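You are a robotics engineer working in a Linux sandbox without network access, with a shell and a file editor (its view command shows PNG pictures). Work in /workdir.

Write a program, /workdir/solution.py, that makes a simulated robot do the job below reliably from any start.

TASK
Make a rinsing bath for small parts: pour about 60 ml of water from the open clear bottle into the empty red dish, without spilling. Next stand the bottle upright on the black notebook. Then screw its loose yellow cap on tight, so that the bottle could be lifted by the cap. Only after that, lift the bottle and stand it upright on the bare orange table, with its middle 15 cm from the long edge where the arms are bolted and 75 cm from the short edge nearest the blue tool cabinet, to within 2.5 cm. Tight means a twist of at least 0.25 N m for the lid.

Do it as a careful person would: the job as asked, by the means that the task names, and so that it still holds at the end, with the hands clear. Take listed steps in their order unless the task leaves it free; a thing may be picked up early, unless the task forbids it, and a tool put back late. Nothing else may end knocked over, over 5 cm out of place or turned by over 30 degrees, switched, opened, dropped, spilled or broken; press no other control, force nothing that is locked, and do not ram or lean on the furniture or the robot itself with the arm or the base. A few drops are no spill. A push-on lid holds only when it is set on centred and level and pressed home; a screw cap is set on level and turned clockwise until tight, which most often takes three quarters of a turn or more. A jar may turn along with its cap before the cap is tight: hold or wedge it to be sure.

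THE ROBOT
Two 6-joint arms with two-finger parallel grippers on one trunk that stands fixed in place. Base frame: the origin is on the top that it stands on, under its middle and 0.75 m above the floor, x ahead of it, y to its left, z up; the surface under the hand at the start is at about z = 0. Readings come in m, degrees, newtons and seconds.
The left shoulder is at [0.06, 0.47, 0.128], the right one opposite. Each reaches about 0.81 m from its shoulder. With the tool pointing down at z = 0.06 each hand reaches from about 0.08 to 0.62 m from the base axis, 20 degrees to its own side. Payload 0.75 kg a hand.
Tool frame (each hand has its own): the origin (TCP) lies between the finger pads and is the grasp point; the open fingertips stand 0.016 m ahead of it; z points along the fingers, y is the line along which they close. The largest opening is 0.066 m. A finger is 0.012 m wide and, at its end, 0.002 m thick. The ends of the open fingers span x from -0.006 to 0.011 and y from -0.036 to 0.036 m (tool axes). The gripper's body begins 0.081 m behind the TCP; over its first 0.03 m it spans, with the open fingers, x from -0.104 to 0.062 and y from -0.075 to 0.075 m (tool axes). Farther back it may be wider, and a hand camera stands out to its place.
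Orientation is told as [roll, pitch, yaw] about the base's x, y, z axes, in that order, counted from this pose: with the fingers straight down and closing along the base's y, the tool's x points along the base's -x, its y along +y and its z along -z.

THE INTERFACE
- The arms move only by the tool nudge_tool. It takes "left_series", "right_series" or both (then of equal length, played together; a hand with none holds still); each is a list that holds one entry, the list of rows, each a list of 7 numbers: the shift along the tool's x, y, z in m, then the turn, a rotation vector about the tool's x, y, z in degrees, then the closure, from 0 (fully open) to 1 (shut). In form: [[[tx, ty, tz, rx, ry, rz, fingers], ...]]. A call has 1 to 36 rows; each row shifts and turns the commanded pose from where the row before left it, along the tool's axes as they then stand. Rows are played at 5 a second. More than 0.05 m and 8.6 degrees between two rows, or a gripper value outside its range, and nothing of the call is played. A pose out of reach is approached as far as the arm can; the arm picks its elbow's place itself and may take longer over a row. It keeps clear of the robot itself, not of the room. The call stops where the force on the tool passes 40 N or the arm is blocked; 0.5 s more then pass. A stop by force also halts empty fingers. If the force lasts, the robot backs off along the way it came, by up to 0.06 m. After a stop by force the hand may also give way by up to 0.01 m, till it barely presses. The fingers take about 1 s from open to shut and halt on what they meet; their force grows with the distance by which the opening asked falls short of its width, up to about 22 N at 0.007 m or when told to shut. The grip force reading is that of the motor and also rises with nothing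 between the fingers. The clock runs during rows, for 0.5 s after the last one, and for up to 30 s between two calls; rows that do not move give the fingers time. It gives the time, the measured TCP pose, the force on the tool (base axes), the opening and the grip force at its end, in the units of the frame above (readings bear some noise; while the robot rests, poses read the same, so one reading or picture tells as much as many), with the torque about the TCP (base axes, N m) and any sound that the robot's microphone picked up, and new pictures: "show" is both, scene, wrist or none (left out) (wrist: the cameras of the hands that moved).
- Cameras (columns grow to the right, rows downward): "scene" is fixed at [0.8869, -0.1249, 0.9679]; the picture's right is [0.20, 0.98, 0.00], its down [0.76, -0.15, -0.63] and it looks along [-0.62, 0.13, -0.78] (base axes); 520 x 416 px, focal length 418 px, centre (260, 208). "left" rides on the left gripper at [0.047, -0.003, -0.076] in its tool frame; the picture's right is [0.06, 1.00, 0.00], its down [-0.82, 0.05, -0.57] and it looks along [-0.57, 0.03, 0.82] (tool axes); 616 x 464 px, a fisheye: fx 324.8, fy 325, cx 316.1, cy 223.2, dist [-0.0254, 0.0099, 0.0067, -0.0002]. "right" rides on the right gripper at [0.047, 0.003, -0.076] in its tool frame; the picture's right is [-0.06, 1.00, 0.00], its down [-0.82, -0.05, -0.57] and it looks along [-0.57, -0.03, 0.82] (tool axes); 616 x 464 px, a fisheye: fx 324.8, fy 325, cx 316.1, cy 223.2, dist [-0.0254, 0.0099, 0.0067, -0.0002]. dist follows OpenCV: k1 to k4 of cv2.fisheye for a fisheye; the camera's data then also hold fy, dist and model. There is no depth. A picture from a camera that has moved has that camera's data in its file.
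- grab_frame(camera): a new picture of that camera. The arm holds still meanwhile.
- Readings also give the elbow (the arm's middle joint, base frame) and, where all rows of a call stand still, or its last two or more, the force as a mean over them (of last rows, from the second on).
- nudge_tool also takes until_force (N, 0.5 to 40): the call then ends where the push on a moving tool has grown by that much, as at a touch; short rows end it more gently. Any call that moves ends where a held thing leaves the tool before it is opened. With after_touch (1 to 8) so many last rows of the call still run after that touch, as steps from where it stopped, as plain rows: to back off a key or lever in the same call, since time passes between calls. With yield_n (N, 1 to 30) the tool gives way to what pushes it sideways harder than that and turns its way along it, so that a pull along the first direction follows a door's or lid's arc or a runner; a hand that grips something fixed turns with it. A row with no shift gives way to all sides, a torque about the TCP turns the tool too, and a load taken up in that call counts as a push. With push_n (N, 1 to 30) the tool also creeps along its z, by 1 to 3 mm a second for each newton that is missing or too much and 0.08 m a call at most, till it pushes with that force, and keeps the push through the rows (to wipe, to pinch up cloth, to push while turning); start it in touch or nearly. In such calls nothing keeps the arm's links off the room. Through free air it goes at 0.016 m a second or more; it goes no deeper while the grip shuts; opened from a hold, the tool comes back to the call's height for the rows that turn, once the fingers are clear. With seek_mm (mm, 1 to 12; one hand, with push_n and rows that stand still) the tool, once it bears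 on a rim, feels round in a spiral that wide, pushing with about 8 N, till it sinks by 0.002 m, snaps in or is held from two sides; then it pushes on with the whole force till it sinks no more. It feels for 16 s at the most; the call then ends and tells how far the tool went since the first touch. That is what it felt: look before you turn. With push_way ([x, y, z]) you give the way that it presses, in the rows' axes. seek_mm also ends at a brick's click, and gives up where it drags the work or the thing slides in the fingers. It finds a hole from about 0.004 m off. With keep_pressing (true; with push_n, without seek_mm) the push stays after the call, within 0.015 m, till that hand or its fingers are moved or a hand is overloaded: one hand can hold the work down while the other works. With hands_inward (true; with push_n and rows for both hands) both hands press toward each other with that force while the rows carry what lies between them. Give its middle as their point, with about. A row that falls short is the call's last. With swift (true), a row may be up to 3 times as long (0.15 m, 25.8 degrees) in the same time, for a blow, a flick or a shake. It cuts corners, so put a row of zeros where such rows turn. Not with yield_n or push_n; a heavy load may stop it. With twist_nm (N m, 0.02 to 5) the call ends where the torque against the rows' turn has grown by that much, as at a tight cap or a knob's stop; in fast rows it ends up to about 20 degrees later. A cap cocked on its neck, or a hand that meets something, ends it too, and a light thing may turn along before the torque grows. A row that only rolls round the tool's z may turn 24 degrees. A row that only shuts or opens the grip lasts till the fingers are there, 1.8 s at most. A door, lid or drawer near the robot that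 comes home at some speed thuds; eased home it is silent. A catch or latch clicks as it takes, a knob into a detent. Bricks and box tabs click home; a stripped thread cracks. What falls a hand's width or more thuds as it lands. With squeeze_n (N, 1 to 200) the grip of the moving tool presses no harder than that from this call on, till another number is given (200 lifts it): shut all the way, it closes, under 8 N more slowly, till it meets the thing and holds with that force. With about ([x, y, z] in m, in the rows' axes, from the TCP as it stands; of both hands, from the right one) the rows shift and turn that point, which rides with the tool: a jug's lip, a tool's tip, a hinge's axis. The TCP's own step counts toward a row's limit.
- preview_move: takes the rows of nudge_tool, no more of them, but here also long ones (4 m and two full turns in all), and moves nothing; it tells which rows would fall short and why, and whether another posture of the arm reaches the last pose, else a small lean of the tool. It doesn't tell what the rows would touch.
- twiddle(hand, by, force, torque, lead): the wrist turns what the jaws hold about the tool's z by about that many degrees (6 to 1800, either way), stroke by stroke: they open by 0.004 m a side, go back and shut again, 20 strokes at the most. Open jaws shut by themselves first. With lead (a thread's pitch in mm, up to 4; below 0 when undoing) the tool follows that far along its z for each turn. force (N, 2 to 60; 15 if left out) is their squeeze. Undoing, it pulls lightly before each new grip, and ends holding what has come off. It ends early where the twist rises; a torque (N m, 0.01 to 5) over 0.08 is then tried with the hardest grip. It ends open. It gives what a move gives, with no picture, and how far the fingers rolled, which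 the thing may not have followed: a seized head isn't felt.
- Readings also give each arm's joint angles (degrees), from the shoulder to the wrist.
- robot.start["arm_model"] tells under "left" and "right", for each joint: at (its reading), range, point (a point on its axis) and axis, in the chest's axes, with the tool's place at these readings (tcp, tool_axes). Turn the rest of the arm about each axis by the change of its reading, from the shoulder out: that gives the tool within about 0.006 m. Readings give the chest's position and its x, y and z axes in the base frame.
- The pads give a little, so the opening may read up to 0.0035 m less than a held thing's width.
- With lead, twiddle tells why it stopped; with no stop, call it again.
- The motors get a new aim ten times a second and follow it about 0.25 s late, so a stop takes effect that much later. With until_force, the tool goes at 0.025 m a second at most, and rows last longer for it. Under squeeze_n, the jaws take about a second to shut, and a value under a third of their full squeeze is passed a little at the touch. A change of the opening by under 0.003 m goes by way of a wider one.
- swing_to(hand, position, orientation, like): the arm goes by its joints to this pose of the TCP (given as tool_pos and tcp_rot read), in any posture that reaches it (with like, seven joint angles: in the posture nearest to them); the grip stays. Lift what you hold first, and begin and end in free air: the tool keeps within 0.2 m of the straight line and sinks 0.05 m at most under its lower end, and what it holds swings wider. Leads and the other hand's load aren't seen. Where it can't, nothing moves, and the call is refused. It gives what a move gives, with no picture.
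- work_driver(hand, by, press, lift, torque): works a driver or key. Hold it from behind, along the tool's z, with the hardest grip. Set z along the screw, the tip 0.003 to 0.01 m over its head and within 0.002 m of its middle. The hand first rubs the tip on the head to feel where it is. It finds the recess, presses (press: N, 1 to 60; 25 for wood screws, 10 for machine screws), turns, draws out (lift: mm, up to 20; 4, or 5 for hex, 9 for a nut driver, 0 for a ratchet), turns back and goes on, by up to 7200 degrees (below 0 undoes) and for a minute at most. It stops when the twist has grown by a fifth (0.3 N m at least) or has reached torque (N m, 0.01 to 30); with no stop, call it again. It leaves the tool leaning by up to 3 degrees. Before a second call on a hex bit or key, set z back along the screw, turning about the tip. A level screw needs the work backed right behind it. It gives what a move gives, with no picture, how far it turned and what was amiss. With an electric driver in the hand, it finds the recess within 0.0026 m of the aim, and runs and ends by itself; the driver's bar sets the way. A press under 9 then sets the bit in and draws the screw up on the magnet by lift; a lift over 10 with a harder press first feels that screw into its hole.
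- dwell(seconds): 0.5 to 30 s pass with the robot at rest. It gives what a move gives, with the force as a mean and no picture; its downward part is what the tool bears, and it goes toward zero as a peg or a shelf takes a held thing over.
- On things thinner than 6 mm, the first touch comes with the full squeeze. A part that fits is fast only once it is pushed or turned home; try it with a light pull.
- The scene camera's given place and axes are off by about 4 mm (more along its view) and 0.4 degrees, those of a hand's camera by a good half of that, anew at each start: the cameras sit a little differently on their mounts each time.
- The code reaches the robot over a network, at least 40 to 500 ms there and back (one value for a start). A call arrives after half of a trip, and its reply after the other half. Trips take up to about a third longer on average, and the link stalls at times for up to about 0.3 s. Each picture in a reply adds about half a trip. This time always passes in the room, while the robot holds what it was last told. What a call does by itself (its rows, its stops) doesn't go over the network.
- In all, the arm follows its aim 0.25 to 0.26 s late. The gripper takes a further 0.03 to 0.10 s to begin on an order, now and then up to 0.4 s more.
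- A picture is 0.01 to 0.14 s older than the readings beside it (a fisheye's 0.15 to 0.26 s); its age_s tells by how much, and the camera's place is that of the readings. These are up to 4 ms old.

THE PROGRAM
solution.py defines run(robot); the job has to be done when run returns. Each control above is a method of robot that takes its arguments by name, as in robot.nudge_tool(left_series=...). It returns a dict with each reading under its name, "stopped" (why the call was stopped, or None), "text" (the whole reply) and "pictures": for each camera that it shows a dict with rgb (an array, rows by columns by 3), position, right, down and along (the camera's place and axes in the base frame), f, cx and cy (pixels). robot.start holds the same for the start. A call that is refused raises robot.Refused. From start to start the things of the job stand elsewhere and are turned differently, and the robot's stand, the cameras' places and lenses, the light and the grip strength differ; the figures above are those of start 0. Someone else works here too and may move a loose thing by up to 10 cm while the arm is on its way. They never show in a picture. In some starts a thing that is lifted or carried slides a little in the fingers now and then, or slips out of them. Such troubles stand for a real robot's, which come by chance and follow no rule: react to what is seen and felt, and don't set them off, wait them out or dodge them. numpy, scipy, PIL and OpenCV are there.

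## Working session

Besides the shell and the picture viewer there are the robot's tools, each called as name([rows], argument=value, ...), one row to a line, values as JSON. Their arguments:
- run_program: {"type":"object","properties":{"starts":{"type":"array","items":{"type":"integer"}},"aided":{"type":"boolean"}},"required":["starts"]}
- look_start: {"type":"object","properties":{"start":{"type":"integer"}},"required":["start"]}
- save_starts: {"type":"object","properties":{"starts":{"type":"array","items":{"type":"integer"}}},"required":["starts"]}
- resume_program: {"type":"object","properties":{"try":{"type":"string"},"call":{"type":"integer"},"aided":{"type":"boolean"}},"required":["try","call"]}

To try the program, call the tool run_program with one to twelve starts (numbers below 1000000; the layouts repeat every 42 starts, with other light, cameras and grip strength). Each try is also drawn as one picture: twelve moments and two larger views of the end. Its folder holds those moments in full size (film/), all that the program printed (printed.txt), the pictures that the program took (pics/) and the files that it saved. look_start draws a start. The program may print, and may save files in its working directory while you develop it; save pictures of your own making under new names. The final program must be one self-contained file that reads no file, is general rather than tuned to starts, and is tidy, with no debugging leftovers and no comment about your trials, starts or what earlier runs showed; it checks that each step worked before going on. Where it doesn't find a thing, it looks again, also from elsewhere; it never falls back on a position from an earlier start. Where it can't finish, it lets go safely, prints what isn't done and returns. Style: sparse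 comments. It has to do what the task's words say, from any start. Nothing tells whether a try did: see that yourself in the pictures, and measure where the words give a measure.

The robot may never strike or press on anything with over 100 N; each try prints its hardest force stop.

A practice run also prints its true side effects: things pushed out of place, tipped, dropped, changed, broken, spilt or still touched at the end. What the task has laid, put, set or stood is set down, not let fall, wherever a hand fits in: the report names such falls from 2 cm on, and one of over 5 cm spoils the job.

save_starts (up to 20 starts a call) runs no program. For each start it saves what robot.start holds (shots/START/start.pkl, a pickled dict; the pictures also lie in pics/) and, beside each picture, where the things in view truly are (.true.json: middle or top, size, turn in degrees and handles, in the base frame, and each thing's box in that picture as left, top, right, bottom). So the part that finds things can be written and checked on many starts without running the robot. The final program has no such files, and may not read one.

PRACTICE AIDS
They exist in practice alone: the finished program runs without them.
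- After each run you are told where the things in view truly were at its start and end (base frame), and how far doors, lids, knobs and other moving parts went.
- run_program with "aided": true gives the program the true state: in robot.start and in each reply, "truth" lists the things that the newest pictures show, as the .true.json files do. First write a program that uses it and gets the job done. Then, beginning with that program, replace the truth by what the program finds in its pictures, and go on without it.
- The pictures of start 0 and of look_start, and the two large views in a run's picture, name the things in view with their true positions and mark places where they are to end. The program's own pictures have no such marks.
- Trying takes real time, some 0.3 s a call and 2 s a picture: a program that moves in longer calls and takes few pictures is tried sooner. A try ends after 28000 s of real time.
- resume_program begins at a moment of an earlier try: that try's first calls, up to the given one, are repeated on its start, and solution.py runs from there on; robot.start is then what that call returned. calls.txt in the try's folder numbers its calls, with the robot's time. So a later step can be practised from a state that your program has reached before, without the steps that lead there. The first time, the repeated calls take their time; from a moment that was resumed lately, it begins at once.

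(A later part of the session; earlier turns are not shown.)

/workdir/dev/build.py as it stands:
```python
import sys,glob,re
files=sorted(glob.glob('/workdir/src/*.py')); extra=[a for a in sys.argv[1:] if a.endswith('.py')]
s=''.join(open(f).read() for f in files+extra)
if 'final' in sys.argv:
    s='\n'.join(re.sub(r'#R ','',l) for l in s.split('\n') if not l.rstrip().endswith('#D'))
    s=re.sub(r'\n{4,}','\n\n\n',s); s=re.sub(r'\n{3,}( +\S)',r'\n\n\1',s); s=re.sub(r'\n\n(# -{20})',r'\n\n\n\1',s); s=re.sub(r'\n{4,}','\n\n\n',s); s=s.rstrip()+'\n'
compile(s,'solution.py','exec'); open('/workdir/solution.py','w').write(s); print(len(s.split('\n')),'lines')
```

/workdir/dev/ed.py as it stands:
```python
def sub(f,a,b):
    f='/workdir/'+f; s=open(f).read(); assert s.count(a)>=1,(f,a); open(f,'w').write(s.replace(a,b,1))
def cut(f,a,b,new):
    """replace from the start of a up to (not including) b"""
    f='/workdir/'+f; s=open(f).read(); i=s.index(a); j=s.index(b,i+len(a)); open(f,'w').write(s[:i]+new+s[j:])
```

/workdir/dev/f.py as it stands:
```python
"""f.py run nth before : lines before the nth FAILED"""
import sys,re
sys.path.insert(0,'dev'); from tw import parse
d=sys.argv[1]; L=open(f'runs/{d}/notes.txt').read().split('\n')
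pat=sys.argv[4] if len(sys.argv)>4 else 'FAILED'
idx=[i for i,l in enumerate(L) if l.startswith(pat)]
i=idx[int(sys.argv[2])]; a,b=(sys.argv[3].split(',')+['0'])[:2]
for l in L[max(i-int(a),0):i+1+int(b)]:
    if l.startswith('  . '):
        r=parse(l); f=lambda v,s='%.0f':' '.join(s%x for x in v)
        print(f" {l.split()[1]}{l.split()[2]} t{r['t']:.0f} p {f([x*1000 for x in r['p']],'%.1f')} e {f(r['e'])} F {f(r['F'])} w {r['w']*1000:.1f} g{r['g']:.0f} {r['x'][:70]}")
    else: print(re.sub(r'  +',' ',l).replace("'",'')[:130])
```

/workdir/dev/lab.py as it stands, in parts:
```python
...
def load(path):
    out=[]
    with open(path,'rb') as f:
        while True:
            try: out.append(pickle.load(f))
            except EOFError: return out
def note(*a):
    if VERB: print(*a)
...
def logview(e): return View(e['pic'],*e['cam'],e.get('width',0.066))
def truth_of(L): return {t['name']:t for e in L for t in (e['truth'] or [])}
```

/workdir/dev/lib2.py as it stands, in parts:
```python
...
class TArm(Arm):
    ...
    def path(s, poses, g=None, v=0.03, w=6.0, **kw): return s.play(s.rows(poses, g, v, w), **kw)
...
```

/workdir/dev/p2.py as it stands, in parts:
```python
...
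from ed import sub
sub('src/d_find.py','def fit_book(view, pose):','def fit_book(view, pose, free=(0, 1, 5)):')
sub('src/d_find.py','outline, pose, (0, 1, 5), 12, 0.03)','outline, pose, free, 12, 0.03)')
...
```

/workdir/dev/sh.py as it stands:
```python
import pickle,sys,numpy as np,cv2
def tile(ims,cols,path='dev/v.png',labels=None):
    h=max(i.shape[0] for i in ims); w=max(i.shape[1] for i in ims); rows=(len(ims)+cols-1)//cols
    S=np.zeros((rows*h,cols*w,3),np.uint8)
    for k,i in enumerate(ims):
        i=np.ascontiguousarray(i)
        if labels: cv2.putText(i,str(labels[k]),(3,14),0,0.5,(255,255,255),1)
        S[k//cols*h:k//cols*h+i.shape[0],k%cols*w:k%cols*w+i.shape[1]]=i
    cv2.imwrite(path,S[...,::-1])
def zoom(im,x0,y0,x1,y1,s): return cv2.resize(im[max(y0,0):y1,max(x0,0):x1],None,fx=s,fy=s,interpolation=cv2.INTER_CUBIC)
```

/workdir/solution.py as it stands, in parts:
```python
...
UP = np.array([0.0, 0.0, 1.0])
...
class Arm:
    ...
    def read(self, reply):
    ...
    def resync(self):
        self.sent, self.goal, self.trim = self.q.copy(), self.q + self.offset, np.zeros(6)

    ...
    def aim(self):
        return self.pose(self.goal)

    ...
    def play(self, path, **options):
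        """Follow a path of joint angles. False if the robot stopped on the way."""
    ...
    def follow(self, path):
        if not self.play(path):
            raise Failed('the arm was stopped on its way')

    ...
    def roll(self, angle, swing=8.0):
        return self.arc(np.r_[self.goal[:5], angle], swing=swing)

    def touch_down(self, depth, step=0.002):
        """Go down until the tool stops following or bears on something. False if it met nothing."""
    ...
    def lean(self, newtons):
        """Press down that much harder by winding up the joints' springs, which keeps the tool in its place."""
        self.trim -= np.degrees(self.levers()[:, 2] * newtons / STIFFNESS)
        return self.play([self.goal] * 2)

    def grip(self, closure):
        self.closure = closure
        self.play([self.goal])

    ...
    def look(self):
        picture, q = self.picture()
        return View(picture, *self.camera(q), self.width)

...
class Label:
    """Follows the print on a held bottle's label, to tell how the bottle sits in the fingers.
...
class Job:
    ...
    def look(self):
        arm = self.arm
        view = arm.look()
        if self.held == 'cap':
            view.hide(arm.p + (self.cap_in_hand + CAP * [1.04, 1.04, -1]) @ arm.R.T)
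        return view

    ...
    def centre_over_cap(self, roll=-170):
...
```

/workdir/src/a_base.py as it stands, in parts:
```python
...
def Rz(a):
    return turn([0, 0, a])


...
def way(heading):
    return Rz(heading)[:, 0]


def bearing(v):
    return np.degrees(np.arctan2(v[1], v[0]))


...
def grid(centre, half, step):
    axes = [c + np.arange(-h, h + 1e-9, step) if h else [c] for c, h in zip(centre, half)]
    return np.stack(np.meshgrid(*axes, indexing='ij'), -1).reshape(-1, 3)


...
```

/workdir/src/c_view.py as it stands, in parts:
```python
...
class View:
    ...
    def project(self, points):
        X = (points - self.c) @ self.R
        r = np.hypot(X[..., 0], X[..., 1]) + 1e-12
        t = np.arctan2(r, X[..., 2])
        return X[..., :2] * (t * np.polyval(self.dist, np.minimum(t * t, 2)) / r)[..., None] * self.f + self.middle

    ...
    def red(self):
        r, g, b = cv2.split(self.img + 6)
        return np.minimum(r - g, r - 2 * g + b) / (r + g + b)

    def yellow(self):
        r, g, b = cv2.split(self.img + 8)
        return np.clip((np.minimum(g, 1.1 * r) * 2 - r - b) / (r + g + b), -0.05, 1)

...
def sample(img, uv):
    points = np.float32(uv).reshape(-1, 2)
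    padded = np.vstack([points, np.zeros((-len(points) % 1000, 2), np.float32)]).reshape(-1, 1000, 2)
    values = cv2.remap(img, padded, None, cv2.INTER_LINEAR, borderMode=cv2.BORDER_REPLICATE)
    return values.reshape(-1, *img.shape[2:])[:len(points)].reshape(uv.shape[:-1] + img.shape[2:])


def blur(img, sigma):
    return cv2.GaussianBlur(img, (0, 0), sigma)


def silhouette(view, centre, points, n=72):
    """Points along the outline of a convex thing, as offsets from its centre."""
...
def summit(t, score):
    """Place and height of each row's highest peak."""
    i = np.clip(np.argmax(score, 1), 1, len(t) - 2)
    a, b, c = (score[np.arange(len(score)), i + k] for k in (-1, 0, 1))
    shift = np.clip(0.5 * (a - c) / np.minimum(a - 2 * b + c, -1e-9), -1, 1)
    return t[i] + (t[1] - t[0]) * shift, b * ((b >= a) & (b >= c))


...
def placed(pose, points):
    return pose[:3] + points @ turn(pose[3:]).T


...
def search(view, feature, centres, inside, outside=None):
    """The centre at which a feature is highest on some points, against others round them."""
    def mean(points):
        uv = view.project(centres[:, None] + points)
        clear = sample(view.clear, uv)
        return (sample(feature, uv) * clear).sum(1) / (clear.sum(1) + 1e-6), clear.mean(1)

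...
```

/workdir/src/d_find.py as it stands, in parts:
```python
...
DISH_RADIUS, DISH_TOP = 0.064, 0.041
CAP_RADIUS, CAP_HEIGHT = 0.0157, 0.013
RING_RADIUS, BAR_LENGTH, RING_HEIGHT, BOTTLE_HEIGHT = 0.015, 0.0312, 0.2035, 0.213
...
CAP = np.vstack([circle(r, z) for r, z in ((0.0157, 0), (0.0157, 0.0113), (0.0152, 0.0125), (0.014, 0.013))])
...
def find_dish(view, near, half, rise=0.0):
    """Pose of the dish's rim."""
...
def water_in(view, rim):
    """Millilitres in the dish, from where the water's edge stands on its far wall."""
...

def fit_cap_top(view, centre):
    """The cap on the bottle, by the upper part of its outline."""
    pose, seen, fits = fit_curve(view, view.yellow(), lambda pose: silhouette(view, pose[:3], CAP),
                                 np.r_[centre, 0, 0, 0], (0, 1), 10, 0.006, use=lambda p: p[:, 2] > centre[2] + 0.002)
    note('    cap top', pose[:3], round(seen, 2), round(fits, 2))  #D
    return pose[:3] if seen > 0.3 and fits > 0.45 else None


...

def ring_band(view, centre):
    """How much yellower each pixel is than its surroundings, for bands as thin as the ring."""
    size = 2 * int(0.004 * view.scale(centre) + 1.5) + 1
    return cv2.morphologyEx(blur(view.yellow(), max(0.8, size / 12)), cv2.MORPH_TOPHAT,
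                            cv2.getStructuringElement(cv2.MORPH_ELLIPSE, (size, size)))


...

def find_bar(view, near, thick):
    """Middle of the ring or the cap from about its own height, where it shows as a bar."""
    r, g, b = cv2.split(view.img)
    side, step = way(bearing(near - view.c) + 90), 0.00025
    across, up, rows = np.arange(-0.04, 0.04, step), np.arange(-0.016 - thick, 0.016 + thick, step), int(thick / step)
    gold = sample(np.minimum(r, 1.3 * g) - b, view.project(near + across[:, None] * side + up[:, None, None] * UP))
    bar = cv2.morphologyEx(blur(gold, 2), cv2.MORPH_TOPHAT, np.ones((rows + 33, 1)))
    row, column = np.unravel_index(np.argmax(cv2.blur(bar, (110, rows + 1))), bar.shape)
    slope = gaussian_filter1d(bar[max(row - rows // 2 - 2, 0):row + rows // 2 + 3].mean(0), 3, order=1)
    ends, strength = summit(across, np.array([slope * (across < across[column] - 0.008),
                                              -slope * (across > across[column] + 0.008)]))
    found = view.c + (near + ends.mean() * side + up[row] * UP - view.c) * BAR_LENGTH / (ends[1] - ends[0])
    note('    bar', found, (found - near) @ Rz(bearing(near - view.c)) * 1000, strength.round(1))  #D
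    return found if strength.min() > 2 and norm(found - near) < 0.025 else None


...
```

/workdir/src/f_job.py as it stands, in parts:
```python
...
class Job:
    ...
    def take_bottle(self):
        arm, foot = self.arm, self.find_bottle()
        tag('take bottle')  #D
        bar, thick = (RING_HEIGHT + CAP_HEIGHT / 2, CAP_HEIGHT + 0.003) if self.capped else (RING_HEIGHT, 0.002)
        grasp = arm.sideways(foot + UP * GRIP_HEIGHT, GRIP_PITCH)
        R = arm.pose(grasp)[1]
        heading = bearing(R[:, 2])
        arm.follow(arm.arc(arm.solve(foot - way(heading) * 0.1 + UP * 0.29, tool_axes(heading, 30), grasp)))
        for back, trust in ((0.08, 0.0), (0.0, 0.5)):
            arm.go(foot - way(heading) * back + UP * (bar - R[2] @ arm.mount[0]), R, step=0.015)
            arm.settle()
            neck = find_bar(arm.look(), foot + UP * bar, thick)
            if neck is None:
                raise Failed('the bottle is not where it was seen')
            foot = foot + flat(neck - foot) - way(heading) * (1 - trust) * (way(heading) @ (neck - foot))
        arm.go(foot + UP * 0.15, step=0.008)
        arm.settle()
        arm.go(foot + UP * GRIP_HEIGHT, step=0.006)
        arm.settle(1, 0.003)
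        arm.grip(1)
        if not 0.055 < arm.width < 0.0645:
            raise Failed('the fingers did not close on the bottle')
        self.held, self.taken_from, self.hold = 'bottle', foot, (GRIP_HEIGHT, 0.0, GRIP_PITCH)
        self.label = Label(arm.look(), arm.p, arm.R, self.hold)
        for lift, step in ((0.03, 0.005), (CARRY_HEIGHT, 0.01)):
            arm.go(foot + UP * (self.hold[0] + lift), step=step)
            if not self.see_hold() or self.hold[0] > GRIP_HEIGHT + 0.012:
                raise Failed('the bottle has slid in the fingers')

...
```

View /workdir/dev/v.png

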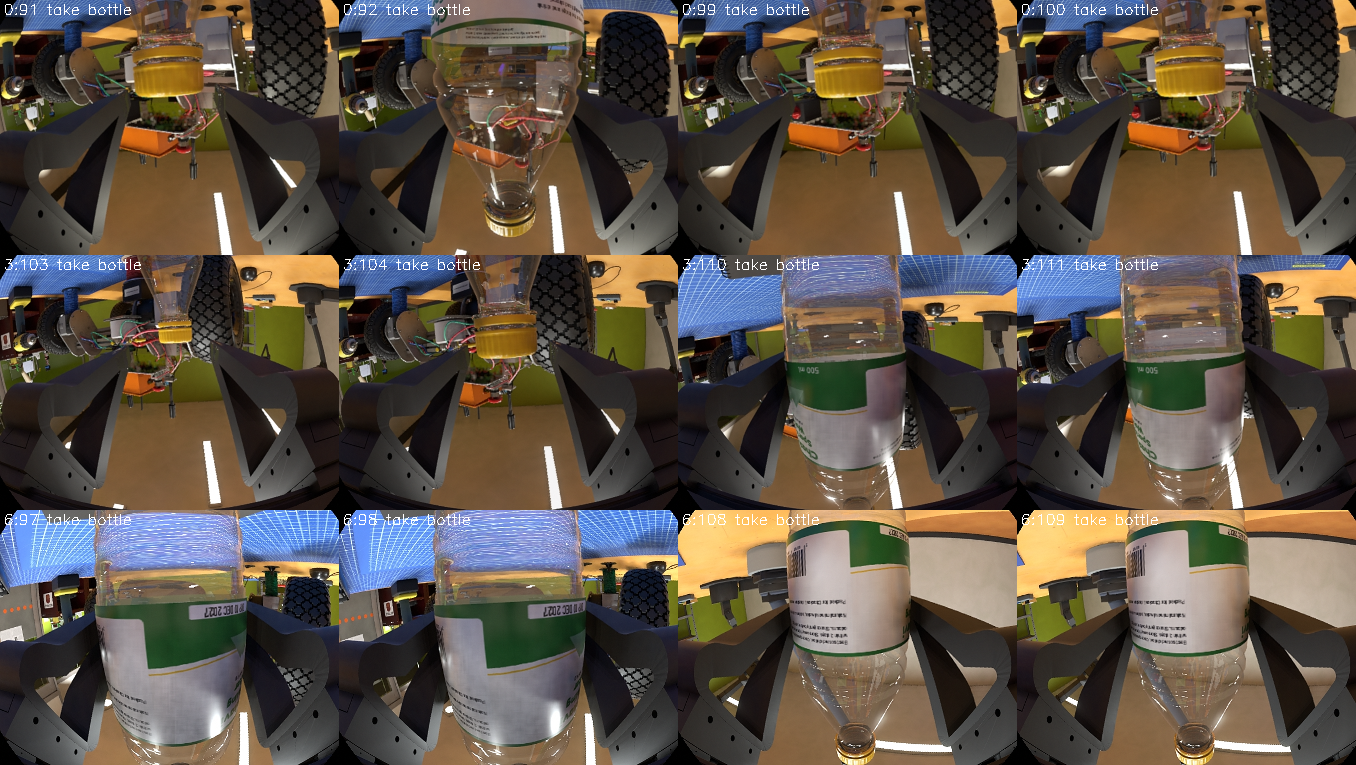

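```bash
cd /workdir; awk '/== carry/{c++} c==1' runs/030_start6/notes.txt > /tmp/c6.txt; mkdir -p runs/tmp; cp /tmp/c6.txt runs/tmp/notes.txt; python dev/f.py tmp 0 0,36 "== carry" | grep -v "search\|cap top" | cut -c1-110; python dev/f.py 030_start6 2 9,0; grep -h -E "VOLUME|TILT" runs/030_start*/notes.txt | awk '{printf "%s%.1f ", ($1=="TILT"?"":"->"), $2} $1=="VOLUME" && $2>=56 {print ""}'
```

```text
== carry
 32r t539 p 50.0 -257.4 164.5 e 1 3 8 F 8 2 -5 w 55.3 g32 
 pic 100 right (bottle, [0.062, -0.263, 0.193], -5.0, 2) (lid, [0.063, -0.259, 0.297], 79.0, 2)
 hold 0.85 height 78.0 depth 0.0 pitch 21.0
 6r t541 p 48.0 -257.0 115.1 e 2 3 3 F 1 0 4 w 55.3 g31 
 1r t542 p 50.2 -254.8 115.6 e 0 1 2 F -3 0 2 w 55.3 g32 
 1r t543 p 49.7 -254.4 116.4 e 1 0 2 F 0 0 -5 w 55.3 g32 
 pic 101 right (bottle, [0.062, -0.262, 0.144], -6.0, 1) (lid, [0.064, -0.262, 0.248], 78.0, 1)
 hold 0.87 height 78.0 depth 0.0 pitch 21.0
 4r t545 p 52.3 -253.1 99.5 e -2 -1 -2 F 1 1 6 w 55.3 g32 
 1r t546 p 52.2 -253.1 97.6 e -2 -1 -2 F 2 -0 5 w 55.3 g31 
 1r t547 p 52.7 -252.6 95.8 e -2 -1 -2 F 2 -0 5 w 55.3 g32 
 1r t547 p 52.7 -252.7 93.7 e -2 -1 -2 F 2 2 5 w 55.3 g32 
 1r t548 p 53.1 -252.4 91.3 e -3 -2 -1 F 3 -1 5 w 55.3 g32 
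 1r t549 p 52.6 -252.3 89.6 e -2 -2 -2 F 3 -1 6 w 55.3 g32 
 1r t550 p 52.6 -252.2 87.8 e -2 -2 -2 F 2 -1 5 w 55.3 g31 
 1r t550 p 52.9 -252.1 85.6 e -2 -2 -2 F 1 -0 4 w 55.3 g31 
 1r t551 p 52.9 -252.7 82.9 e -2 -1 -1 F 2 2 5 w 55.3 g32 
 1r t552 p 53.3 -252.6 80.6 e -3 -1 -1 F 3 -0 6 w 55.3 g31 
 1r t553 p 53.7 -251.9 79.1 e -3 -2 -1 F 3 1 8 w 55.3 g31 
 1r t554 p 53.4 -251.0 78.7 e -3 -3 -3 F 2 0 11 w 55.3 g32 
 1r t554 p 53.3 -250.6 78.6 e -3 -3 -5 F -1 -1 22 w 55.5 g32 
 1r t555 p 53.4 -250.8 78.6 e -3 -3 -1 F -0 7 0 w 55.8 g32 
 1r t556 p 52.6 -252.6 77.8 e -2 -1 0 F 4 4 -5 w 66.0 g0 
 8r t558 p 93.3 -286.6 98.2 e 2 -1 1 F -2 2 -12 w 66.0 g0 
 7r t560 p 120.6 -306.4 297.7 e 1 -2 2 F 2 1 -7 w 66.0 g0 
== locate cap
 17r t564 p 43.7 -255.7 323.5 e 7 2 6 F 2 -10 -10 w 66.0 g0 
 pic 102 right (bottle, [0.068, -0.263, 0.107], -21.0, 0) (lid, [0.068, -0.263, 0.21], 63.0, 0)
END [ 0.0675 -0.2665 0. ] [ 0.0504 -0.254 0. ]
FAILED the bottle is not at its place
 pic 103 right (bottle, [0.068, -0.263, 0.107], -21.0, 0) (lid, [0.068, -0.263, 0.21], 63.0, 0)
== recover
== locate cap
 1r t566 p 59.3 -260.8 323.0 e 8 -6 7 F 0 11 7 w 66.0 g0 
 10r t579 p 71.1 -267.3 155.1 e -4 -2 -5 F 1 -3 6 w 66.0 g0 
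 1r t579 p 67.9 -268.2 151.1 e -0 -1 -1 F 1 -2 7 w 66.0 g0 
 12r t582 p 68.8 -270.2 81.5 e -1 1 -4 F 2 0 7 w 66.0 g0  right hand out of reach, approached as far as the arm can: row 12 (ro
 1r t583 p 68.8 -270.1 81.5 e -1 1 -4 F 3 0 7 w 66.0 g0  right hand out of reach, approached as far as the arm can: row 1 (row
 1r t585 p 68.7 -270.0 81.4 e -1 1 -3 F 4 -0 5 w 59.2 g32 
 pic 107 right (bottle, [0.066, -0.266, 0.107], -22.0, 0) (lid, [0.066, -0.266, 0.21], 62.0, 0)
 6r t587 p 65.5 -270.1 107.8 e 2 1 0 F -2 0 -7 w 58.4 g33 
 pic 108 right (bottle, [0.063, -0.265, 0.108], -26.0, 2) (lid, [0.066, -0.262, 0.211], 58.0, 2)
 hold 0.75 height 101.5 depth 1.0 pitch 21.0
FAILED the bottle has slid in the fingers
78.0 ->0.0 79.5 ->0.0 81.0 ->0.0 82.5 ->24.6 83.8 ->50.9 83.4 ->51.9 83.8 ->67.7 
78.0 ->0.0 79.5 ->0.0 81.0 ->0.0 82.5 ->22.4 84.0 ->53.0 83.3 ->51.7 83.9 ->59.7 
78.0 ->0.0 79.5 ->0.0 81.0 ->0.0 82.5 ->0.0 84.0 ->28.7 84.9 ->58.4 
78.0 ->0.0 79.5 ->0.0 81.0 ->0.0 82.5 ->0.0 84.0 ->29.5 84.8 ->51.4 84.5 ->51.3 85.1 ->63.7 
```

```bash
cd /workdir; cat > dev/a3.py <<'E'
import sys; sys.path.insert(0,'dev')
from lab import *
import lab
ims=[];lb=[]
for d in sys.argv[1:]:
    L=[e for e in load(f'runs/{d}/log.pkl') if e['side']=='left' and e['tag']=='pour'][-5:]
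    T=truth_of(load(f'runs/{d}/log.pkl')[:8]); c=np.array(T['red parts dish']['centre']); c[2]=DISH_TOP
    plot=np.full((230,300,3),255,np.uint8)
    for k,e in enumerate(L):
        v=logview(e); rim=find_dish(v,c,0.06,0.03)
        angles = np.radians(bearing(rim[:3] - v.c) + np.linspace(-50, 50, 101))[:, None]
        z = np.arange(-0.036, -0.016, 0.0002); radius = 0.0625 + 0.26 * z
        wall = np.stack([radius * np.cos(angles), radius * np.sin(angles), z + 0 * angles], -1)
        pr=np.median(sample(v.red(), v.project(placed(rim, wall))), 0)
        cv2.polylines(plot,[np.int32(np.c_[(z+0.036)*15000,230-pr*330])],False,[(0,0,0),(0,0,255),(0,160,0),(255,0,0),(200,0,200)][k],1)
        u=v.project(rim[:3]).astype(int)
        if k>0: ims.append(cv2.resize(zoom(e['pic']['rgb'],u[0]-90,u[1]-60,u[0]+90,u[1]+78,2),(300,230))); lb.append(f'{d[9:]} {water_in(v,rim):.0f}')
    for ml in (0,20,40,60,80): x=int((ml/1e4-0.0311+0.036)*15000); plot[220:,x]=0
    ims.append(plot); lb.append('')
tile(ims,5,labels=lb)
E
python dev/a3.py 030_start0 030_start13 030_start6
```

```text
(no output)
```

View /workdir/dev/v.png

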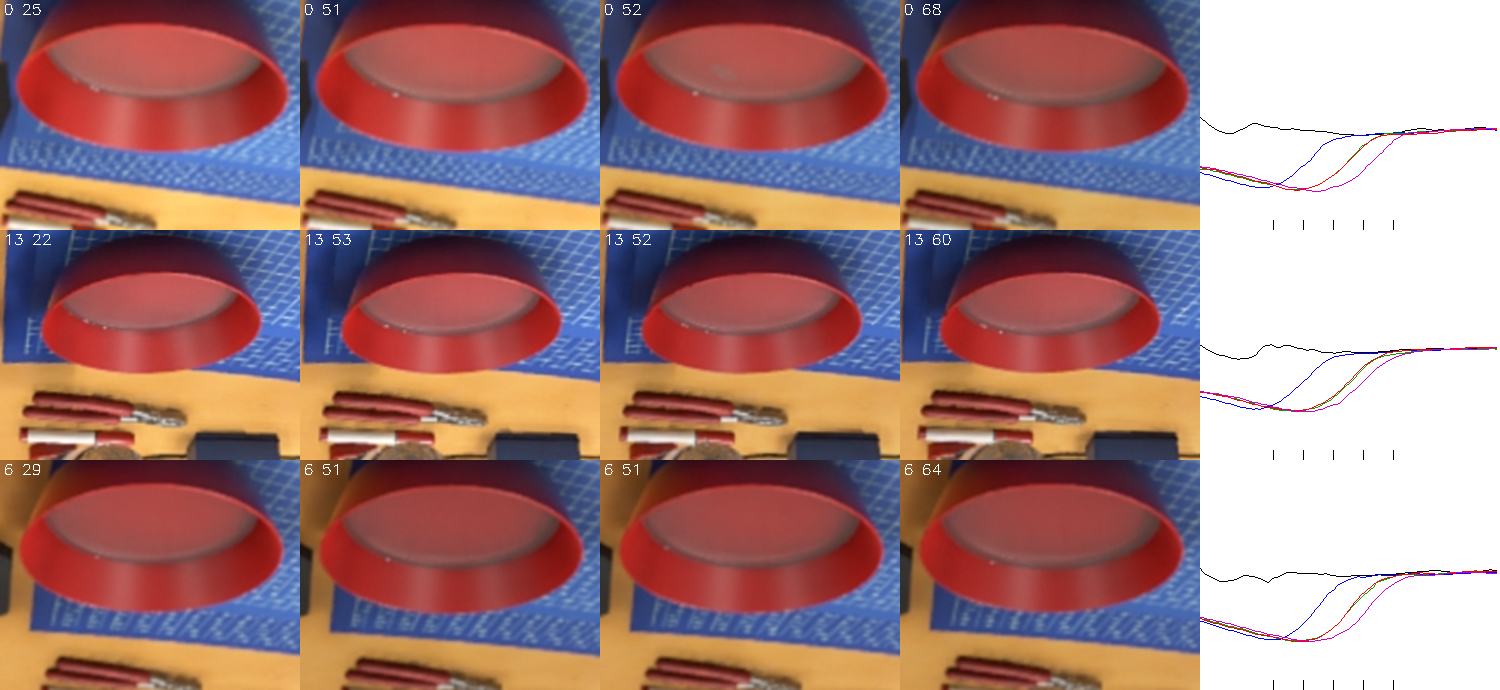

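```bash
cd /workdir; cat > dev/resume.py <<'E'
"""resume.py try tag nth body.py : builds solution.py that restores the job's state and runs body's go(job)"""
import sys,pickle,base64,subprocess,zlib
sys.path.insert(0,'dev')
from lab import load
d,tag,n,body=sys.argv[1:5]
S=[s for s in load(f'runs/{d}/state.pkl') if s[0]==tag][int(n)]
calls=[l.split() for l in open(f'runs/{d}/calls.txt')]
call=max(int(c[0]) for c in calls if c[3]!='grab_frame' and float(c[1])<=S[1]+0.051)
blob=base64.b64encode(zlib.compress(pickle.dumps(S))).decode()
open('dev/_r.py','w').write(open(body).read()+f'''

def run(robot):
    import base64,zlib
    _,_,state,arms,label=pickle.loads(zlib.decompress(base64.b64decode("{blob}")))
    job=Job(robot)
    for k,v in state.items(): setattr(job,k,v)
    for a,s in zip((job.arm,job.eye),arms): vars(a).update(s); a.read(robot.start)
    if label: job.label=Label.__new__(Label); vars(job.label).update(label)
    try: go(job)
    except Failed as e: print('FAILED',e); note('FAILED',e); job.arm.look()
''')
subprocess.run(['python','dev/build.py','dev/_r.py']); print('try',d,'call',call,'t',S[1])
E
cat > dev/exp18.py <<'E'


def press(arm, newtons):
    for _ in range(12):
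        short = newtons - arm.load
        if short < 1.5: return True
        if not arm.lean(min(0.6 * short + 1, 8)): return False
    return True

def go(self):
    tag('tighten')
    arm = self.arm
    self.centre_over_cap(-170)
    arm.go(arm.aim[0] + UP * 0.004)
    arm.grip(0.65)
    arm.follow(arm.roll(-165, 3))
    note('DOWN')
    arm.touch_down(0.018)
    arm.look()
    for push, limits in ((26, (0.15, 0.2, 0.25, 0.3)), (33, (0.25, 0.3, 0.35, 0.4))):
        for limit in limits:
            if not press(arm, push): arm.touch_down(0.018); press(arm, push - 3)
            arm.play(arm.roll(arm.goal[5] - 1.0, 3))
            f0, t0 = arm.load, arm.twist
            arm.play(arm.roll(arm.goal[5] + 18, 2), twist_nm=limit)
            print(push, limit, f0, t0, '->', arm.load, arm.twist, (arm.reply['stopped'] or '')[:110])
            arm.look()
    note('UP')
    arm.resync()
    arm.go(arm.aim[0] + UP * 0.02, step=0.004)
E
python dev/resume.py 030_start3 tighten 0 dev/exp18.py; grep -h HEIGHT runs/030*/notes.txt | tr '\n' ' '
```

```text
1315 lines
try 030_start3 call 247 t 403.9
HEIGHT [-0.4  0.9  5.4] HEIGHT [-3.1  0.1  1.9] HEIGHT [-1.   0.3  6.1] HEIGHT [-2.1  0.2  3.2] HEIGHT [-0.4 -0.4  7.1] HEIGHT [-1.  -0.7  4.1] 
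```

resume_program(try="030_start3", call=247, aided=true)

```text
start 3: the program ran to its end; ended at 509 s after 93 calls; force stops 5, the hardest at 58 N; side effects: water/cap is still touched; picture: runs/031_start3/film.png
truly, at the start (base frame, m): water bottle middle [0.1, -0.127, 0.107], turned -123.0 degrees; red parts dish middle [0.23, -0.357, 0.023], turned -90.0 degrees; notebook middle [0.409, -0.338, 0.013], turned 121.0 degrees; table front strip top [0.04, 0.15, 0.0], turned -90.0 degrees; front port wheel middle [0.455, 0.376, 0.144], turned to -0.0 degrees (shut 0.0, open 360.0); rear port wheel middle [0.404, -0.09, 0.178], turned to -0.0 degrees (shut 0.0, open 360.0); mouse cord middle [0.387, 0.45, 0.006]; lid middle [0.08, -0.3, 0.007], turned -90.0 degrees; mouse scroll wheel middle [0.365, 0.244, 0.025], turned to 0.0 degrees (shut 0.0, open 360.0); small cutting mat middle [0.49, -0.276, 0.005], turned -89.0 degrees; green wire spool middle [0.572, 0.375, 0.056], turned -90.0 degrees; pendant reverse key middle [0.306, 0.741, 0.033], slid to -0.0 (shut 0.0, open 0.002); computer mouse middle [0.357, 0.213, 0.019], turned -106.0 degrees; pendant power knob middle [0.258, 0.764, 0.037], turned to 0.0 degrees (shut 0.0, open 90.0); pendant spin key middle [0.302, 0.77, 0.033], slid to -0.0 (shut 0.0, open 0.002); radio pendant middle [0.327, 0.774, 0.015], turned -82.0 degrees
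truly, at the end (base frame, m): water bottle middle [0.396, -0.328, 0.126], turned 63.0 degrees; red parts dish middle [0.23, -0.357, 0.023], turned -90.0 degrees; notebook middle [0.409, -0.337, 0.012], turned 120.0 degrees; table front strip top [0.04, 0.15, 0.0], turned -90.0 degrees; lid middle [0.396, -0.328, 0.229], turned -6.0 degrees; front port wheel middle [0.455, 0.376, 0.144], turned to -0.0 degrees (shut 0.0, open 360.0); rear port wheel middle [0.404, -0.09, 0.178], turned to -0.0 degrees (shut 0.0, open 360.0); small cutting mat middle [0.49, -0.276, 0.005], turned -89.0 degrees; mouse cord middle [0.387, 0.45, 0.006]; large cutting mat middle [0.625, -0.259, 0.002], turned -89.0 degrees; mouse scroll wheel middle [0.365, 0.244, 0.025], turned to 0.0 degrees (shut 0.0, open 360.0); red wire spool middle [0.617, -0.097, 0.046], turned -90.0 degrees; pendant reverse key middle [0.306, 0.741, 0.033], slid to -0.0 (shut 0.0, open 0.002); short cross screwdriver middle [0.696, -0.527, 0.017], turned -3.0 degrees; computer mouse middle [0.357, 0.213, 0.019], turned -106.0 degrees; pendant power knob middle [0.258, 0.764, 0.037], turned to 0.0 degrees (shut 0.0, open 90.0)
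truly, parts that move: front port wheel turns from 0 (shut) to 360 (open) degrees: -0 at the start, -0 to -0 on the way, -0 at the end; rear port wheel turns from 0 (shut) to 360 (open) degrees: -0 at the start, -0 to -0 on the way, -0 at the end; mouse scroll wheel turns from 0 (shut) to 360 (open) degrees: 0 at the start, 0 to 0 on the way, 0 at the end; pendant reverse key slides from 0 (shut) to 2 (open) mm: -0 at the start, -0 to -0 on the way, -0 at the end; pendant power knob turns from 0 (shut) to 90 (open) degrees: 0 at the start, 0 to 0 on the way, 0 at the end; pendant spin key slides from 0 (shut) to 2 (open) mm: -0 at the start, -0 to -0 on the way, -0 at the end; pendant forward key slides from 0 (shut) to 2 (open) mm: -0 at the start, -0 to -0 on the way, -0 at the end
26 0.15 24.7 -0.21 -> 1.0 -0.08 stopped in row 4 (right hand): the torque grew by the amount asked; the commanded pose is now the measured one
26 0.2 17.5 -0.14 -> 1.9 -0.06 stopped in row 4 (right hand): the torque grew by the amount asked; the commanded pose is now the measured one
26 0.25 18.2 -0.18 -> 1.6 -0.03 stopped in row 5 (right hand): the torque grew by the amount asked; the commanded pose is now the measured one
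26 0.3 25.2 -0.14 -> 27.9 0.26 
33 0.25 22.8 -0.13 -> 31.4 0.27 
33 0.3 33.5 -0.14 -> 30.9 0.32 
33 0.35 37.4 -0.12 -> 1.2 0.0 stopped in row 3 (right hand): the force on the tool passed its limit at 40 N (the readings are from after the
33 0.4 34.7 -0.15 -> 25.9 0.19
```

```bash
cd /workdir; python dev/tw.py 031_start3; python dev/f.py 031_start3 0 0,34 DOWN | cut -c1-100
```

```text
----- 031_start3
    p 403.8 -329.1 262.1 q6 -168 F 6 2 -1 S -9 -3 -17 Tz 0.02 lag -0.03  idle
    p 404.3 -328.3 256.8 q6 -167 F 13 5 12 S 15 7 9 Tz 0.01 lag -0.05  | b 399 -327 90 0 rel -61
    p 403.9 -328.9 256.6 q6 -164 F -2 -1 1 S 2 -6 21 Tz -0.08 lag 2.51 STOP
    p 403.9 -328.9 256.6 q6 -164 F -2 -1 1 S 2 -6 21 Tz -0.08 lag 2.51 STOP | b 399 -328 90 0 rel -64
    p 404.1 -329.1 256.5 q6 -162 F -1 -1 2 S 1 -7 27 Tz -0.06 lag 2.60 STOP
    p 404.1 -329.1 256.5 q6 -162 F -1 -1 2 S 1 -7 27 Tz -0.06 lag 2.60 STOP | b 399 -328 90 0 rel -67
    p 404.5 -329.1 256.3 q6 -157 F -3 -1 2 S 5 -4 31 Tz -0.03 lag 2.24 STOP
    p 404.5 -329.1 256.3 q6 -157 F -3 -1 2 S 5 -4 31 Tz -0.03 lag 2.24 STOP | b 399 -328 87 0 rel -68
    p 404.9 -329.3 256.1 q6 -142 F 4 1 28 S 0 -1 23 Tz 0.26 lag 0.28  | b 399 -328 78 0 rel -68
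    p 405.2 -331.1 256.2 q6 -125 F 3 -2 31 S 1 -1 28 Tz 0.27 lag 0.27  | b 398 -329 71 0 rel -68
    p 405.4 -332.7 256.1 q6 -108 F -5 -4 31 S 2 -2 37 Tz 0.32 lag 0.30  | b 397 -328 66 0 rel -70
    p 405.8 -333.3 256.9 q6 -107 F -1 -1 1 S 6 -9 41 Tz 0.00 lag 3.22 STOP
    p 405.8 -333.3 256.9 q6 -107 F -1 -1 1 S 6 -9 41 Tz 0.00 lag 3.22 STOP | b 397 -329 65 0 rel -69
    p 406.2 -333.3 256.7 q6 -107 F -2 -1 2 S 5 2 43 Tz -0.01 lag 0.04 STOP
    p 406.4 -335.2 256.4 q6 -91 F -1 -3 26 S 9 3 32 Tz 0.19 lag 0.17  | b 396 -328 64 0 rel -70
DOWN
 1r t437 p 404.4 -329.0 262.1 e -0 1 -2 F 13 4 7 w 23.2 g0 
 1r t438 p 404.6 -328.8 259.7 e -1 1 -2 F 12 5 8 w 23.2 g0 
 1r t439 p 404.3 -329.0 258.0 e -0 1 -2 F 13 5 7 w 23.2 g0 
 1r t440 p 404.5 -328.3 257.4 e -0 0 -4 F 12 3 6 w 23.2 g0 
 1r t441 p 404.8 -328.1 256.9 e -1 -0 -5 F 12 6 10 w 23.2 g0 
 1r t442 p 404.3 -328.3 256.8 e -0 0 -7 F 13 5 12 w 23.2 g0 
 pic 3 right (bottle, [0.399, -0.327, 0.125], 90.0, 0) (lid, [0.399, -0.327, 0.229], 29.0, 0)
 2r t443 p 404.1 -328.4 256.5 e -0 0 -7 F 11 4 20 w 23.2 g0 
 2r t444 p 404.0 -328.4 256.4 e -0 0 -7 F 6 2 19 w 23.2 g0 
 2r t445 p 403.9 -328.5 256.4 e 0 0 -7 F -2 0 17 w 23.2 g0 
 2r t446 p 404.0 -328.6 256.1 e -0 0 -6 F 12 4 36 w 23.2 g0 
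 1r t447 p 403.8 -328.7 256.2 e 0 0 -7 F -2 -0 25 w 23.2 g0 
 10r t449 p 403.9 -328.9 256.6 e 0 1 -7 F -2 -1 1 w 23.2 g0 stopped in row 4 (right hand): the torqu
 pic 4 right (bottle, [0.399, -0.328, 0.125], 90.0, 0) (lid, [0.399, -0.328, 0.229], 26.0, 0)
 2r t450 p 403.8 -328.8 256.6 e 0 -0 0 F 0 1 8 w 23.2 g0 
 2r t451 p 403.7 -328.8 256.4 e 0 -0 0 F -0 0 17 w 23.2 g0 
 2r t452 p 403.8 -328.8 256.3 e 0 -0 0 F -4 -1 17 w 23.2 g0 
 2r t453 p 403.8 -328.8 256.1 e 0 -0 0 F 3 1 30 w 23.2 g0 
 1r t454 p 403.3 -328.8 256.4 e 1 -0 0 F -11 -4 18 w 23.2 g0 
 10r t456 p 404.1 -329.1 256.5 e -0 0 0 F -1 -1 2 w 23.2 g0 stopped in row 4 (right hand): the torqu
 pic 5 right (bottle, [0.399, -0.328, 0.125], 90.0, 0) (lid, [0.399, -0.328, 0.229], 23.0, 0)
 2r t457 p 404.1 -328.9 256.6 e 0 -0 -0 F 3 2 11 w 23.2 g0 
 2r t458 p 403.8 -328.8 256.4 e 0 -0 0 F -3 -2 13 w 23.2 g0 
 2r t459 p 403.9 -328.9 256.3 e 0 -0 0 F -4 -1 19 w 23.2 g0 
 2r t460 p 403.9 -328.8 256.1 e 0 -0 0 F -2 -2 27 w 23.2 g0 
 1r t461 p 403.4 -328.9 256.2 e 1 -0 0 F -11 -4 18 w 23.2 g0 
 10r t464 p 404.5 -329.1 256.3 e -0 -0 0 F -3 -1 2 w 23.2 g0 stopped in row 5 (right hand): the torq
 pic 6 right (bottle, [0.399, -0.328, 0.125], 87.0, 0) (lid, [0.399, -0.328, 0.229], 19.0, 0)
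 2r t465 p 404.1 -329.1 256.4 e 0 -0 -0 F -7 -2 1 w 23.2 g0 
 2r t466 p 404.4 -328.8 256.1 e 0 -0 0 F -3 0 14 w 23.2 g0 
 2r t467 p 404.3 -328.9 256.0 e 0 -0 0 F 3 2 27 w 23.2 g0 
 1r t468 p 404.3 -329.0 255.9 e 0 -0 0 F -0 -0 25 w 23.2 g0 
 10r t472 p 404.9 -329.3 256.1 e -0 0 0 F 4 1 28 w 23.2 g0 
 pic 7 right (bottle, [0.399, -0.328, 0.125], 78.0, 0) (lid, [0.399, -0.328, 0.229], 10.0, 0)
```

```bash
cd /workdir; cat > dev/p4.py <<'E'
import sys; sys.path.insert(0,'dev')
from ed import *
sub('src/d_find.py',"np.ones((rows + 33, 1)))","np.ones((2 * rows + 25, 1)))")
sub('src/d_find.py',"np.arange(-0.016 - thick, 0.016 + thick, step)","np.arange(-0.016 - 1.5 * thick, 0.016 + 1.5 * thick, step)")
E
cat > dev/a4.py <<'E'
import sys; sys.path.insert(0,'dev')
from lab import *
import glob,os,lab
for d in sorted(glob.glob('runs/027_start*')+glob.glob('runs/030_start*')):
    L=load(d+'/log.pkl'); s=''
    for i,e in enumerate(L):
        T={t['name']:t for t in e['truth'] or []}
        if e['tag']=='take bottle' and e['closure']<0.5 and e['p'][2]>0.2 and 'water bottle' in T:
            b=np.array(T['water bottle']['centre']); capped='lid' in T and T['lid']['centre'][2]>0.1
            if not capped: continue
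            v=logview(e); out=[]; lab.note=lambda *a: out.append(a)
            near=b+UP*(RING_HEIGHT+CAP_HEIGHT/2-0.1065)
            f=find_bar(v,near,CAP_HEIGHT+0.003); s+=f" {i}:{'' if f is not None else 'X'}{out[-1][2].round().astype(int)}{out[-1][3].min():.0f}"
    if s: print(d[5:],s.replace('  ',' '))
E
python dev/a4.py; python dev/p4.py; echo; python dev/a4.py
for d in 027_start7 027_start5 030_start3 030_start6; do echo $d; grep -E "^    bar|^END|^goal|== carry" runs/$d/notes.txt | sed 's/  */ /g' | cut -c1-75 | awk 'NR<=3 || /END/'; done
python - <<'E'
import sys; sys.path.insert(0,'/workdir/dev')
from lab import *
for d in ('030_start0','030_start3','030_start6'):
    S=[s for s in load(f'/workdir/runs/{d}/state.pkl') if s[0]=='take bottle'][1]; print(d,S[2]['places']['cap'],S[2]['cap_in_hand'])
E
```

```text
027_start0  64:[-3 7 2]7 65:[-7 7 2]4
027_start5  80:[-3 -4 4]8 81:[-3 -4 4]9 83:[-4 -4 3]7 84:[-5 -5 5]5
027_start7  89:[ 6 -8 3]7 90:[-7 -5 6]2 91:[-6 -5 6]3 93:[ 5 -8 3]5 94:[-7 -5 6]2
030_start0  90:[-6 6 2]6 91:[-6 6 2]4 94:[-5 6 2]7 95:X[ 20 -18 39]3 96:[-7 6 2]3 98:[-3 6 2]7 99:X[ 18 -19 38]3 100:X[ -1 -12 31]3
030_start3  103:[ 5 -4 1]10 104:X[ 181 -109 -61]0 105:X[ 182 -110 -61]0 107:[ 5 -4 1]10 108:[ 5 -5 3]7
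030_start6  91:[-2 1 7]7 92:X[-24  5  7]2 95:[-4 1 5]7 96:X[24 -4 8]4 105:[ 1 3 -6]9 106:[-1 5 2]7

027_start0  64:[-6 6 2]8 65:[-7 7 2]4
027_start5  80:[-3 -4 4]9 81:[-3 -4 4]10 83:[-4 -4 3]7 84:[-5 -5 5]5
027_start7  89:[ 7 -8 3]7 90:[ 5 -8 7]3 91:[ 5 -8 7]3 93:[ 4 -8 3]5 94:[ 5 -8 7]3
030_start0  90:[-6 6 2]7 91:[-6 6 2]4 94:[-6 6 2]8 95:[-6 6 2]4 96:[-7 6 2]4 98:[-5 6 2]8 99:[-6 5 3]4 100:[-6 6 2]4
030_start3  103:[ 5 -4 1]10 104:X[ 191 -114 -62]0 105:X[ 193 -115 -63]0 107:[ 5 -4 1]10 108:[ 5 -5 3]7
030_start6  91:[-4 1 7]9 92:X[23 2 47]4 95:[-4 1 5]8 96:[-9 2 8]5 105:[ 1 3 -6]9 106:[-1 5 2]8
027_start7
goal [ 0.0621 -0.2536 0. ]
 bar [ 0.0926 -0.1059 0.2028] [-0.3917 -0.1211 -0.749 ] [ 7.7 10.1]
 bar [ 0.0922 -0.1064 0.2037] [-0.6042 0.5792 0.2485] [7.4 8.5]
END [ 0.0545 -0.2518 0. ] [ 0.0621 -0.2536 0. ]
027_start5
goal [ 0.0528 -0.2507 0. ]
 bar [ 0.1233 -0.1853 0.2027] [ 0.8052 -0.3895 -0.7516] [9.5 8.8]
 bar [ 0.124 -0.1871 0.204 ] [-1.0807 0.1037 0.4802] [10. 9.3]
END [ 0.0616 -0.2578 0. ] [ 0.0528 -0.2507 0. ]
030_start3
goal [ 0.0546 -0.2552 0. ]
 bar [ 0.1031 -0.1237 0.2076] [2.9786 1.7744 4.0794] [10.3 9.1]
 bar [ 0.103 -0.1219 0.2106] [ 4.6177 -0.579 7.0783] [9.7 5.9]
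END [ 0.0553 -0.2605 0. ] [ 0.0546 -0.2552 0. ]
030_start6
goal [ 0.0504 -0.254 0. ]
 bar [ 0.1156 -0.1194 0.2049] [-5.583 0.159 1.4316] [12.4 9.6]
 bar [ 0.1164 -0.1199 0.2069] [-6.3876 -0.5219 3.4357] [10.2 5.9]
END [ 0.0675 -0.2665 0. ] [ 0.0504 -0.254 0. ]
030_start0 [ 0.4672 -0.3215  0.222 ] [-0.0002  0.0007  0.0173]
030_start3 [ 0.3977 -0.3308  0.2217] [-0.0013  0.0004  0.0218]
030_start6 [ 0.4539 -0.4113  0.2285] [-0.0012 -0.0002  0.0171]
```

```bash
cd /workdir; cat > dev/p5.py <<'E'
import sys; sys.path.insert(0,'dev')
from ed import *
D='src/d_find.py'
sub(D,"def fit_cap_top(view, centre):","def fit_cap_top(view, centre, free=(0, 1)):")
sub(D,"np.r_[centre, 0, 0, 0], (0, 1), 10, 0.006","np.r_[centre, 0, 0, 0], free, 10, 0.006")
sub(D,"def ring_band(",'''def find_cap_side(view, near):
    """Middle of the cap's underside from about its own height."""
    middle = UP * CAP_HEIGHT / 2
    outline = silhouette(view, near, CAP, 24) - middle
    centres = near + grid([0, 0, 0], [0.012, 0.024, 0.014], 0.002) @ Rz(bearing(near - view.c)).T
    centre, score = search(view, blur(view.yellow(), 1), centres, middle + 0.8 * outline, middle + 1.3 * outline)
    note('    cap side', (centre - near) @ Rz(bearing(near - view.c)), round(score, 2))  #D
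    return fit_cap_top(view, centre, range(3)) if score > 0.04 else None


def ring_band(''')
cut(D,"def find_bar(","    found = view.c",'''def find_ring_side(view, near):
    """Middle of the ring from about its own height, where it shows as a bar."""
    r, g, b = cv2.split(view.img)
    side, step = way(bearing(near - view.c) + 90), 0.00025
    across, up = np.arange(-0.04, 0.04, step), np.arange(-0.018, 0.018, step)
    gold = sample(np.minimum(r, 1.3 * g) - b, view.project(near + across[:, None] * side + up[:, None, None] * UP))
    bar = cv2.morphologyEx(blur(gold, 2), cv2.MORPH_TOPHAT, np.ones((41, 1)))
    row, column = np.unravel_index(np.argmax(cv2.blur(bar, (110, 9))), bar.shape)
    slope = gaussian_filter1d(bar[max(row - 6, 0):row + 7].mean(0), 3, order=1)
    ends, strength = summit(across, np.array([slope * (across < across[column] - 0.008),
                                              -slope * (across > across[column] + 0.008)]))
''')
E
python dev/p5.py; cat > dev/a4.py <<'E'
import sys; sys.path.insert(0,'dev')
from lab import *
import glob,os,lab
for d in sorted(glob.glob('runs/027_start*')+glob.glob('runs/030_start*')):
    L=load(d+'/log.pkl'); s=''
    for i,e in enumerate(L):
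        T={t['name']:t for t in e['truth'] or []}
        if e['tag']=='take bottle' and e['closure']<0.5 and e['p'][2]>0.2 and 'water bottle' in T:
            b=np.array(T['water bottle']['centre']); capped='lid' in T and T['lid']['centre'][2]>0.1
            if not capped: continue
            v=logview(e); out=[]; lab.note=lambda *a: out.append(a)
            near=b+UP*(RING_HEIGHT-0.1065)
            f=find_cap_side(v,near); s+=f" {i}:{'X' if f is None else ((f-near)@Rz(bearing(near-v.c))*1000).round().astype(int)}{out[0][2]:.2f}/{out[-1][-1]:.2f}"
    if s: print(d[5:],s.replace('  ',' '))
E
time python dev/a4.py
```

```text
027_start0  64:[-4 6 2]0.18/0.83 65:[-5 7 2]0.16/0.76
027_start5  80:[-4 -4 5]0.16/0.91 81:[-3 -4 5]0.16/0.91 83:[-3 -5 5]0.17/0.73 84:X0.15/0.39
027_start7  89:[ 6 -9 6]0.09/0.77 90:X0.09/0.37 91:[ 5 -8 -11]0.09/0.68 93:[ 4 -9 5]0.11/0.74 94:X0.11/0.36
030_start0  90:[-4 6 2]0.17/0.93 91:X0.14/0.31 94:[-4 6 2]0.16/0.82 95:[3 5 3]0.15/0.84 96:[4 5 3]0.15/0.80 98:[-4 6 2]0.17/0.98 99:X0.15/0.26 100:X0.15/0.22
030_start3  103:[ 7 -4 4]0.15/0.81 104:X0.11/0.00 105:X0.11/0.00 107:[ 9 -4 4]0.15/0.77 108:[10 -5 6]0.13/0.64
030_start6  91:[-13  1  8]0.13/0.65 92:[12 1 9]0.11/0.59 95:[-8 1 6]0.17/0.71 96:[4 0 9]0.12/0.67 105:[ 5 3 -2]0.17/1.00 106:[2 5 2]0.19/0.91
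real	0m1.331s
user	0m1.371s
sys	0m0.207s
```

```bash
cd /workdir; cat > dev/a5.py <<'E'
import sys; sys.path.insert(0,'dev')
from lab import *
ims=[]
for d,i in (('030_start3',104),('030_start6',92),('030_start0',99),('027_start7',90)):
    e=load(f'runs/{d}/log.pkl')[i]; v=logview(e); r,g,b=cv2.split(v.img)
    F=[e['pic']['rgb'],v.yellow()*900,(np.minimum(r,1.3*g)-b)*2]
    for f in F:
        f=np.uint8(np.clip(f,0,255)); f=f if f.ndim==3 else np.dstack([f]*3); ims.append(zoom(f,190,40,430,220,1.5))
tile([ims[k*3+j] for j in range(3) for k in range(4)],4)
E
python dev/a5.py
```

```text
(no output)
```

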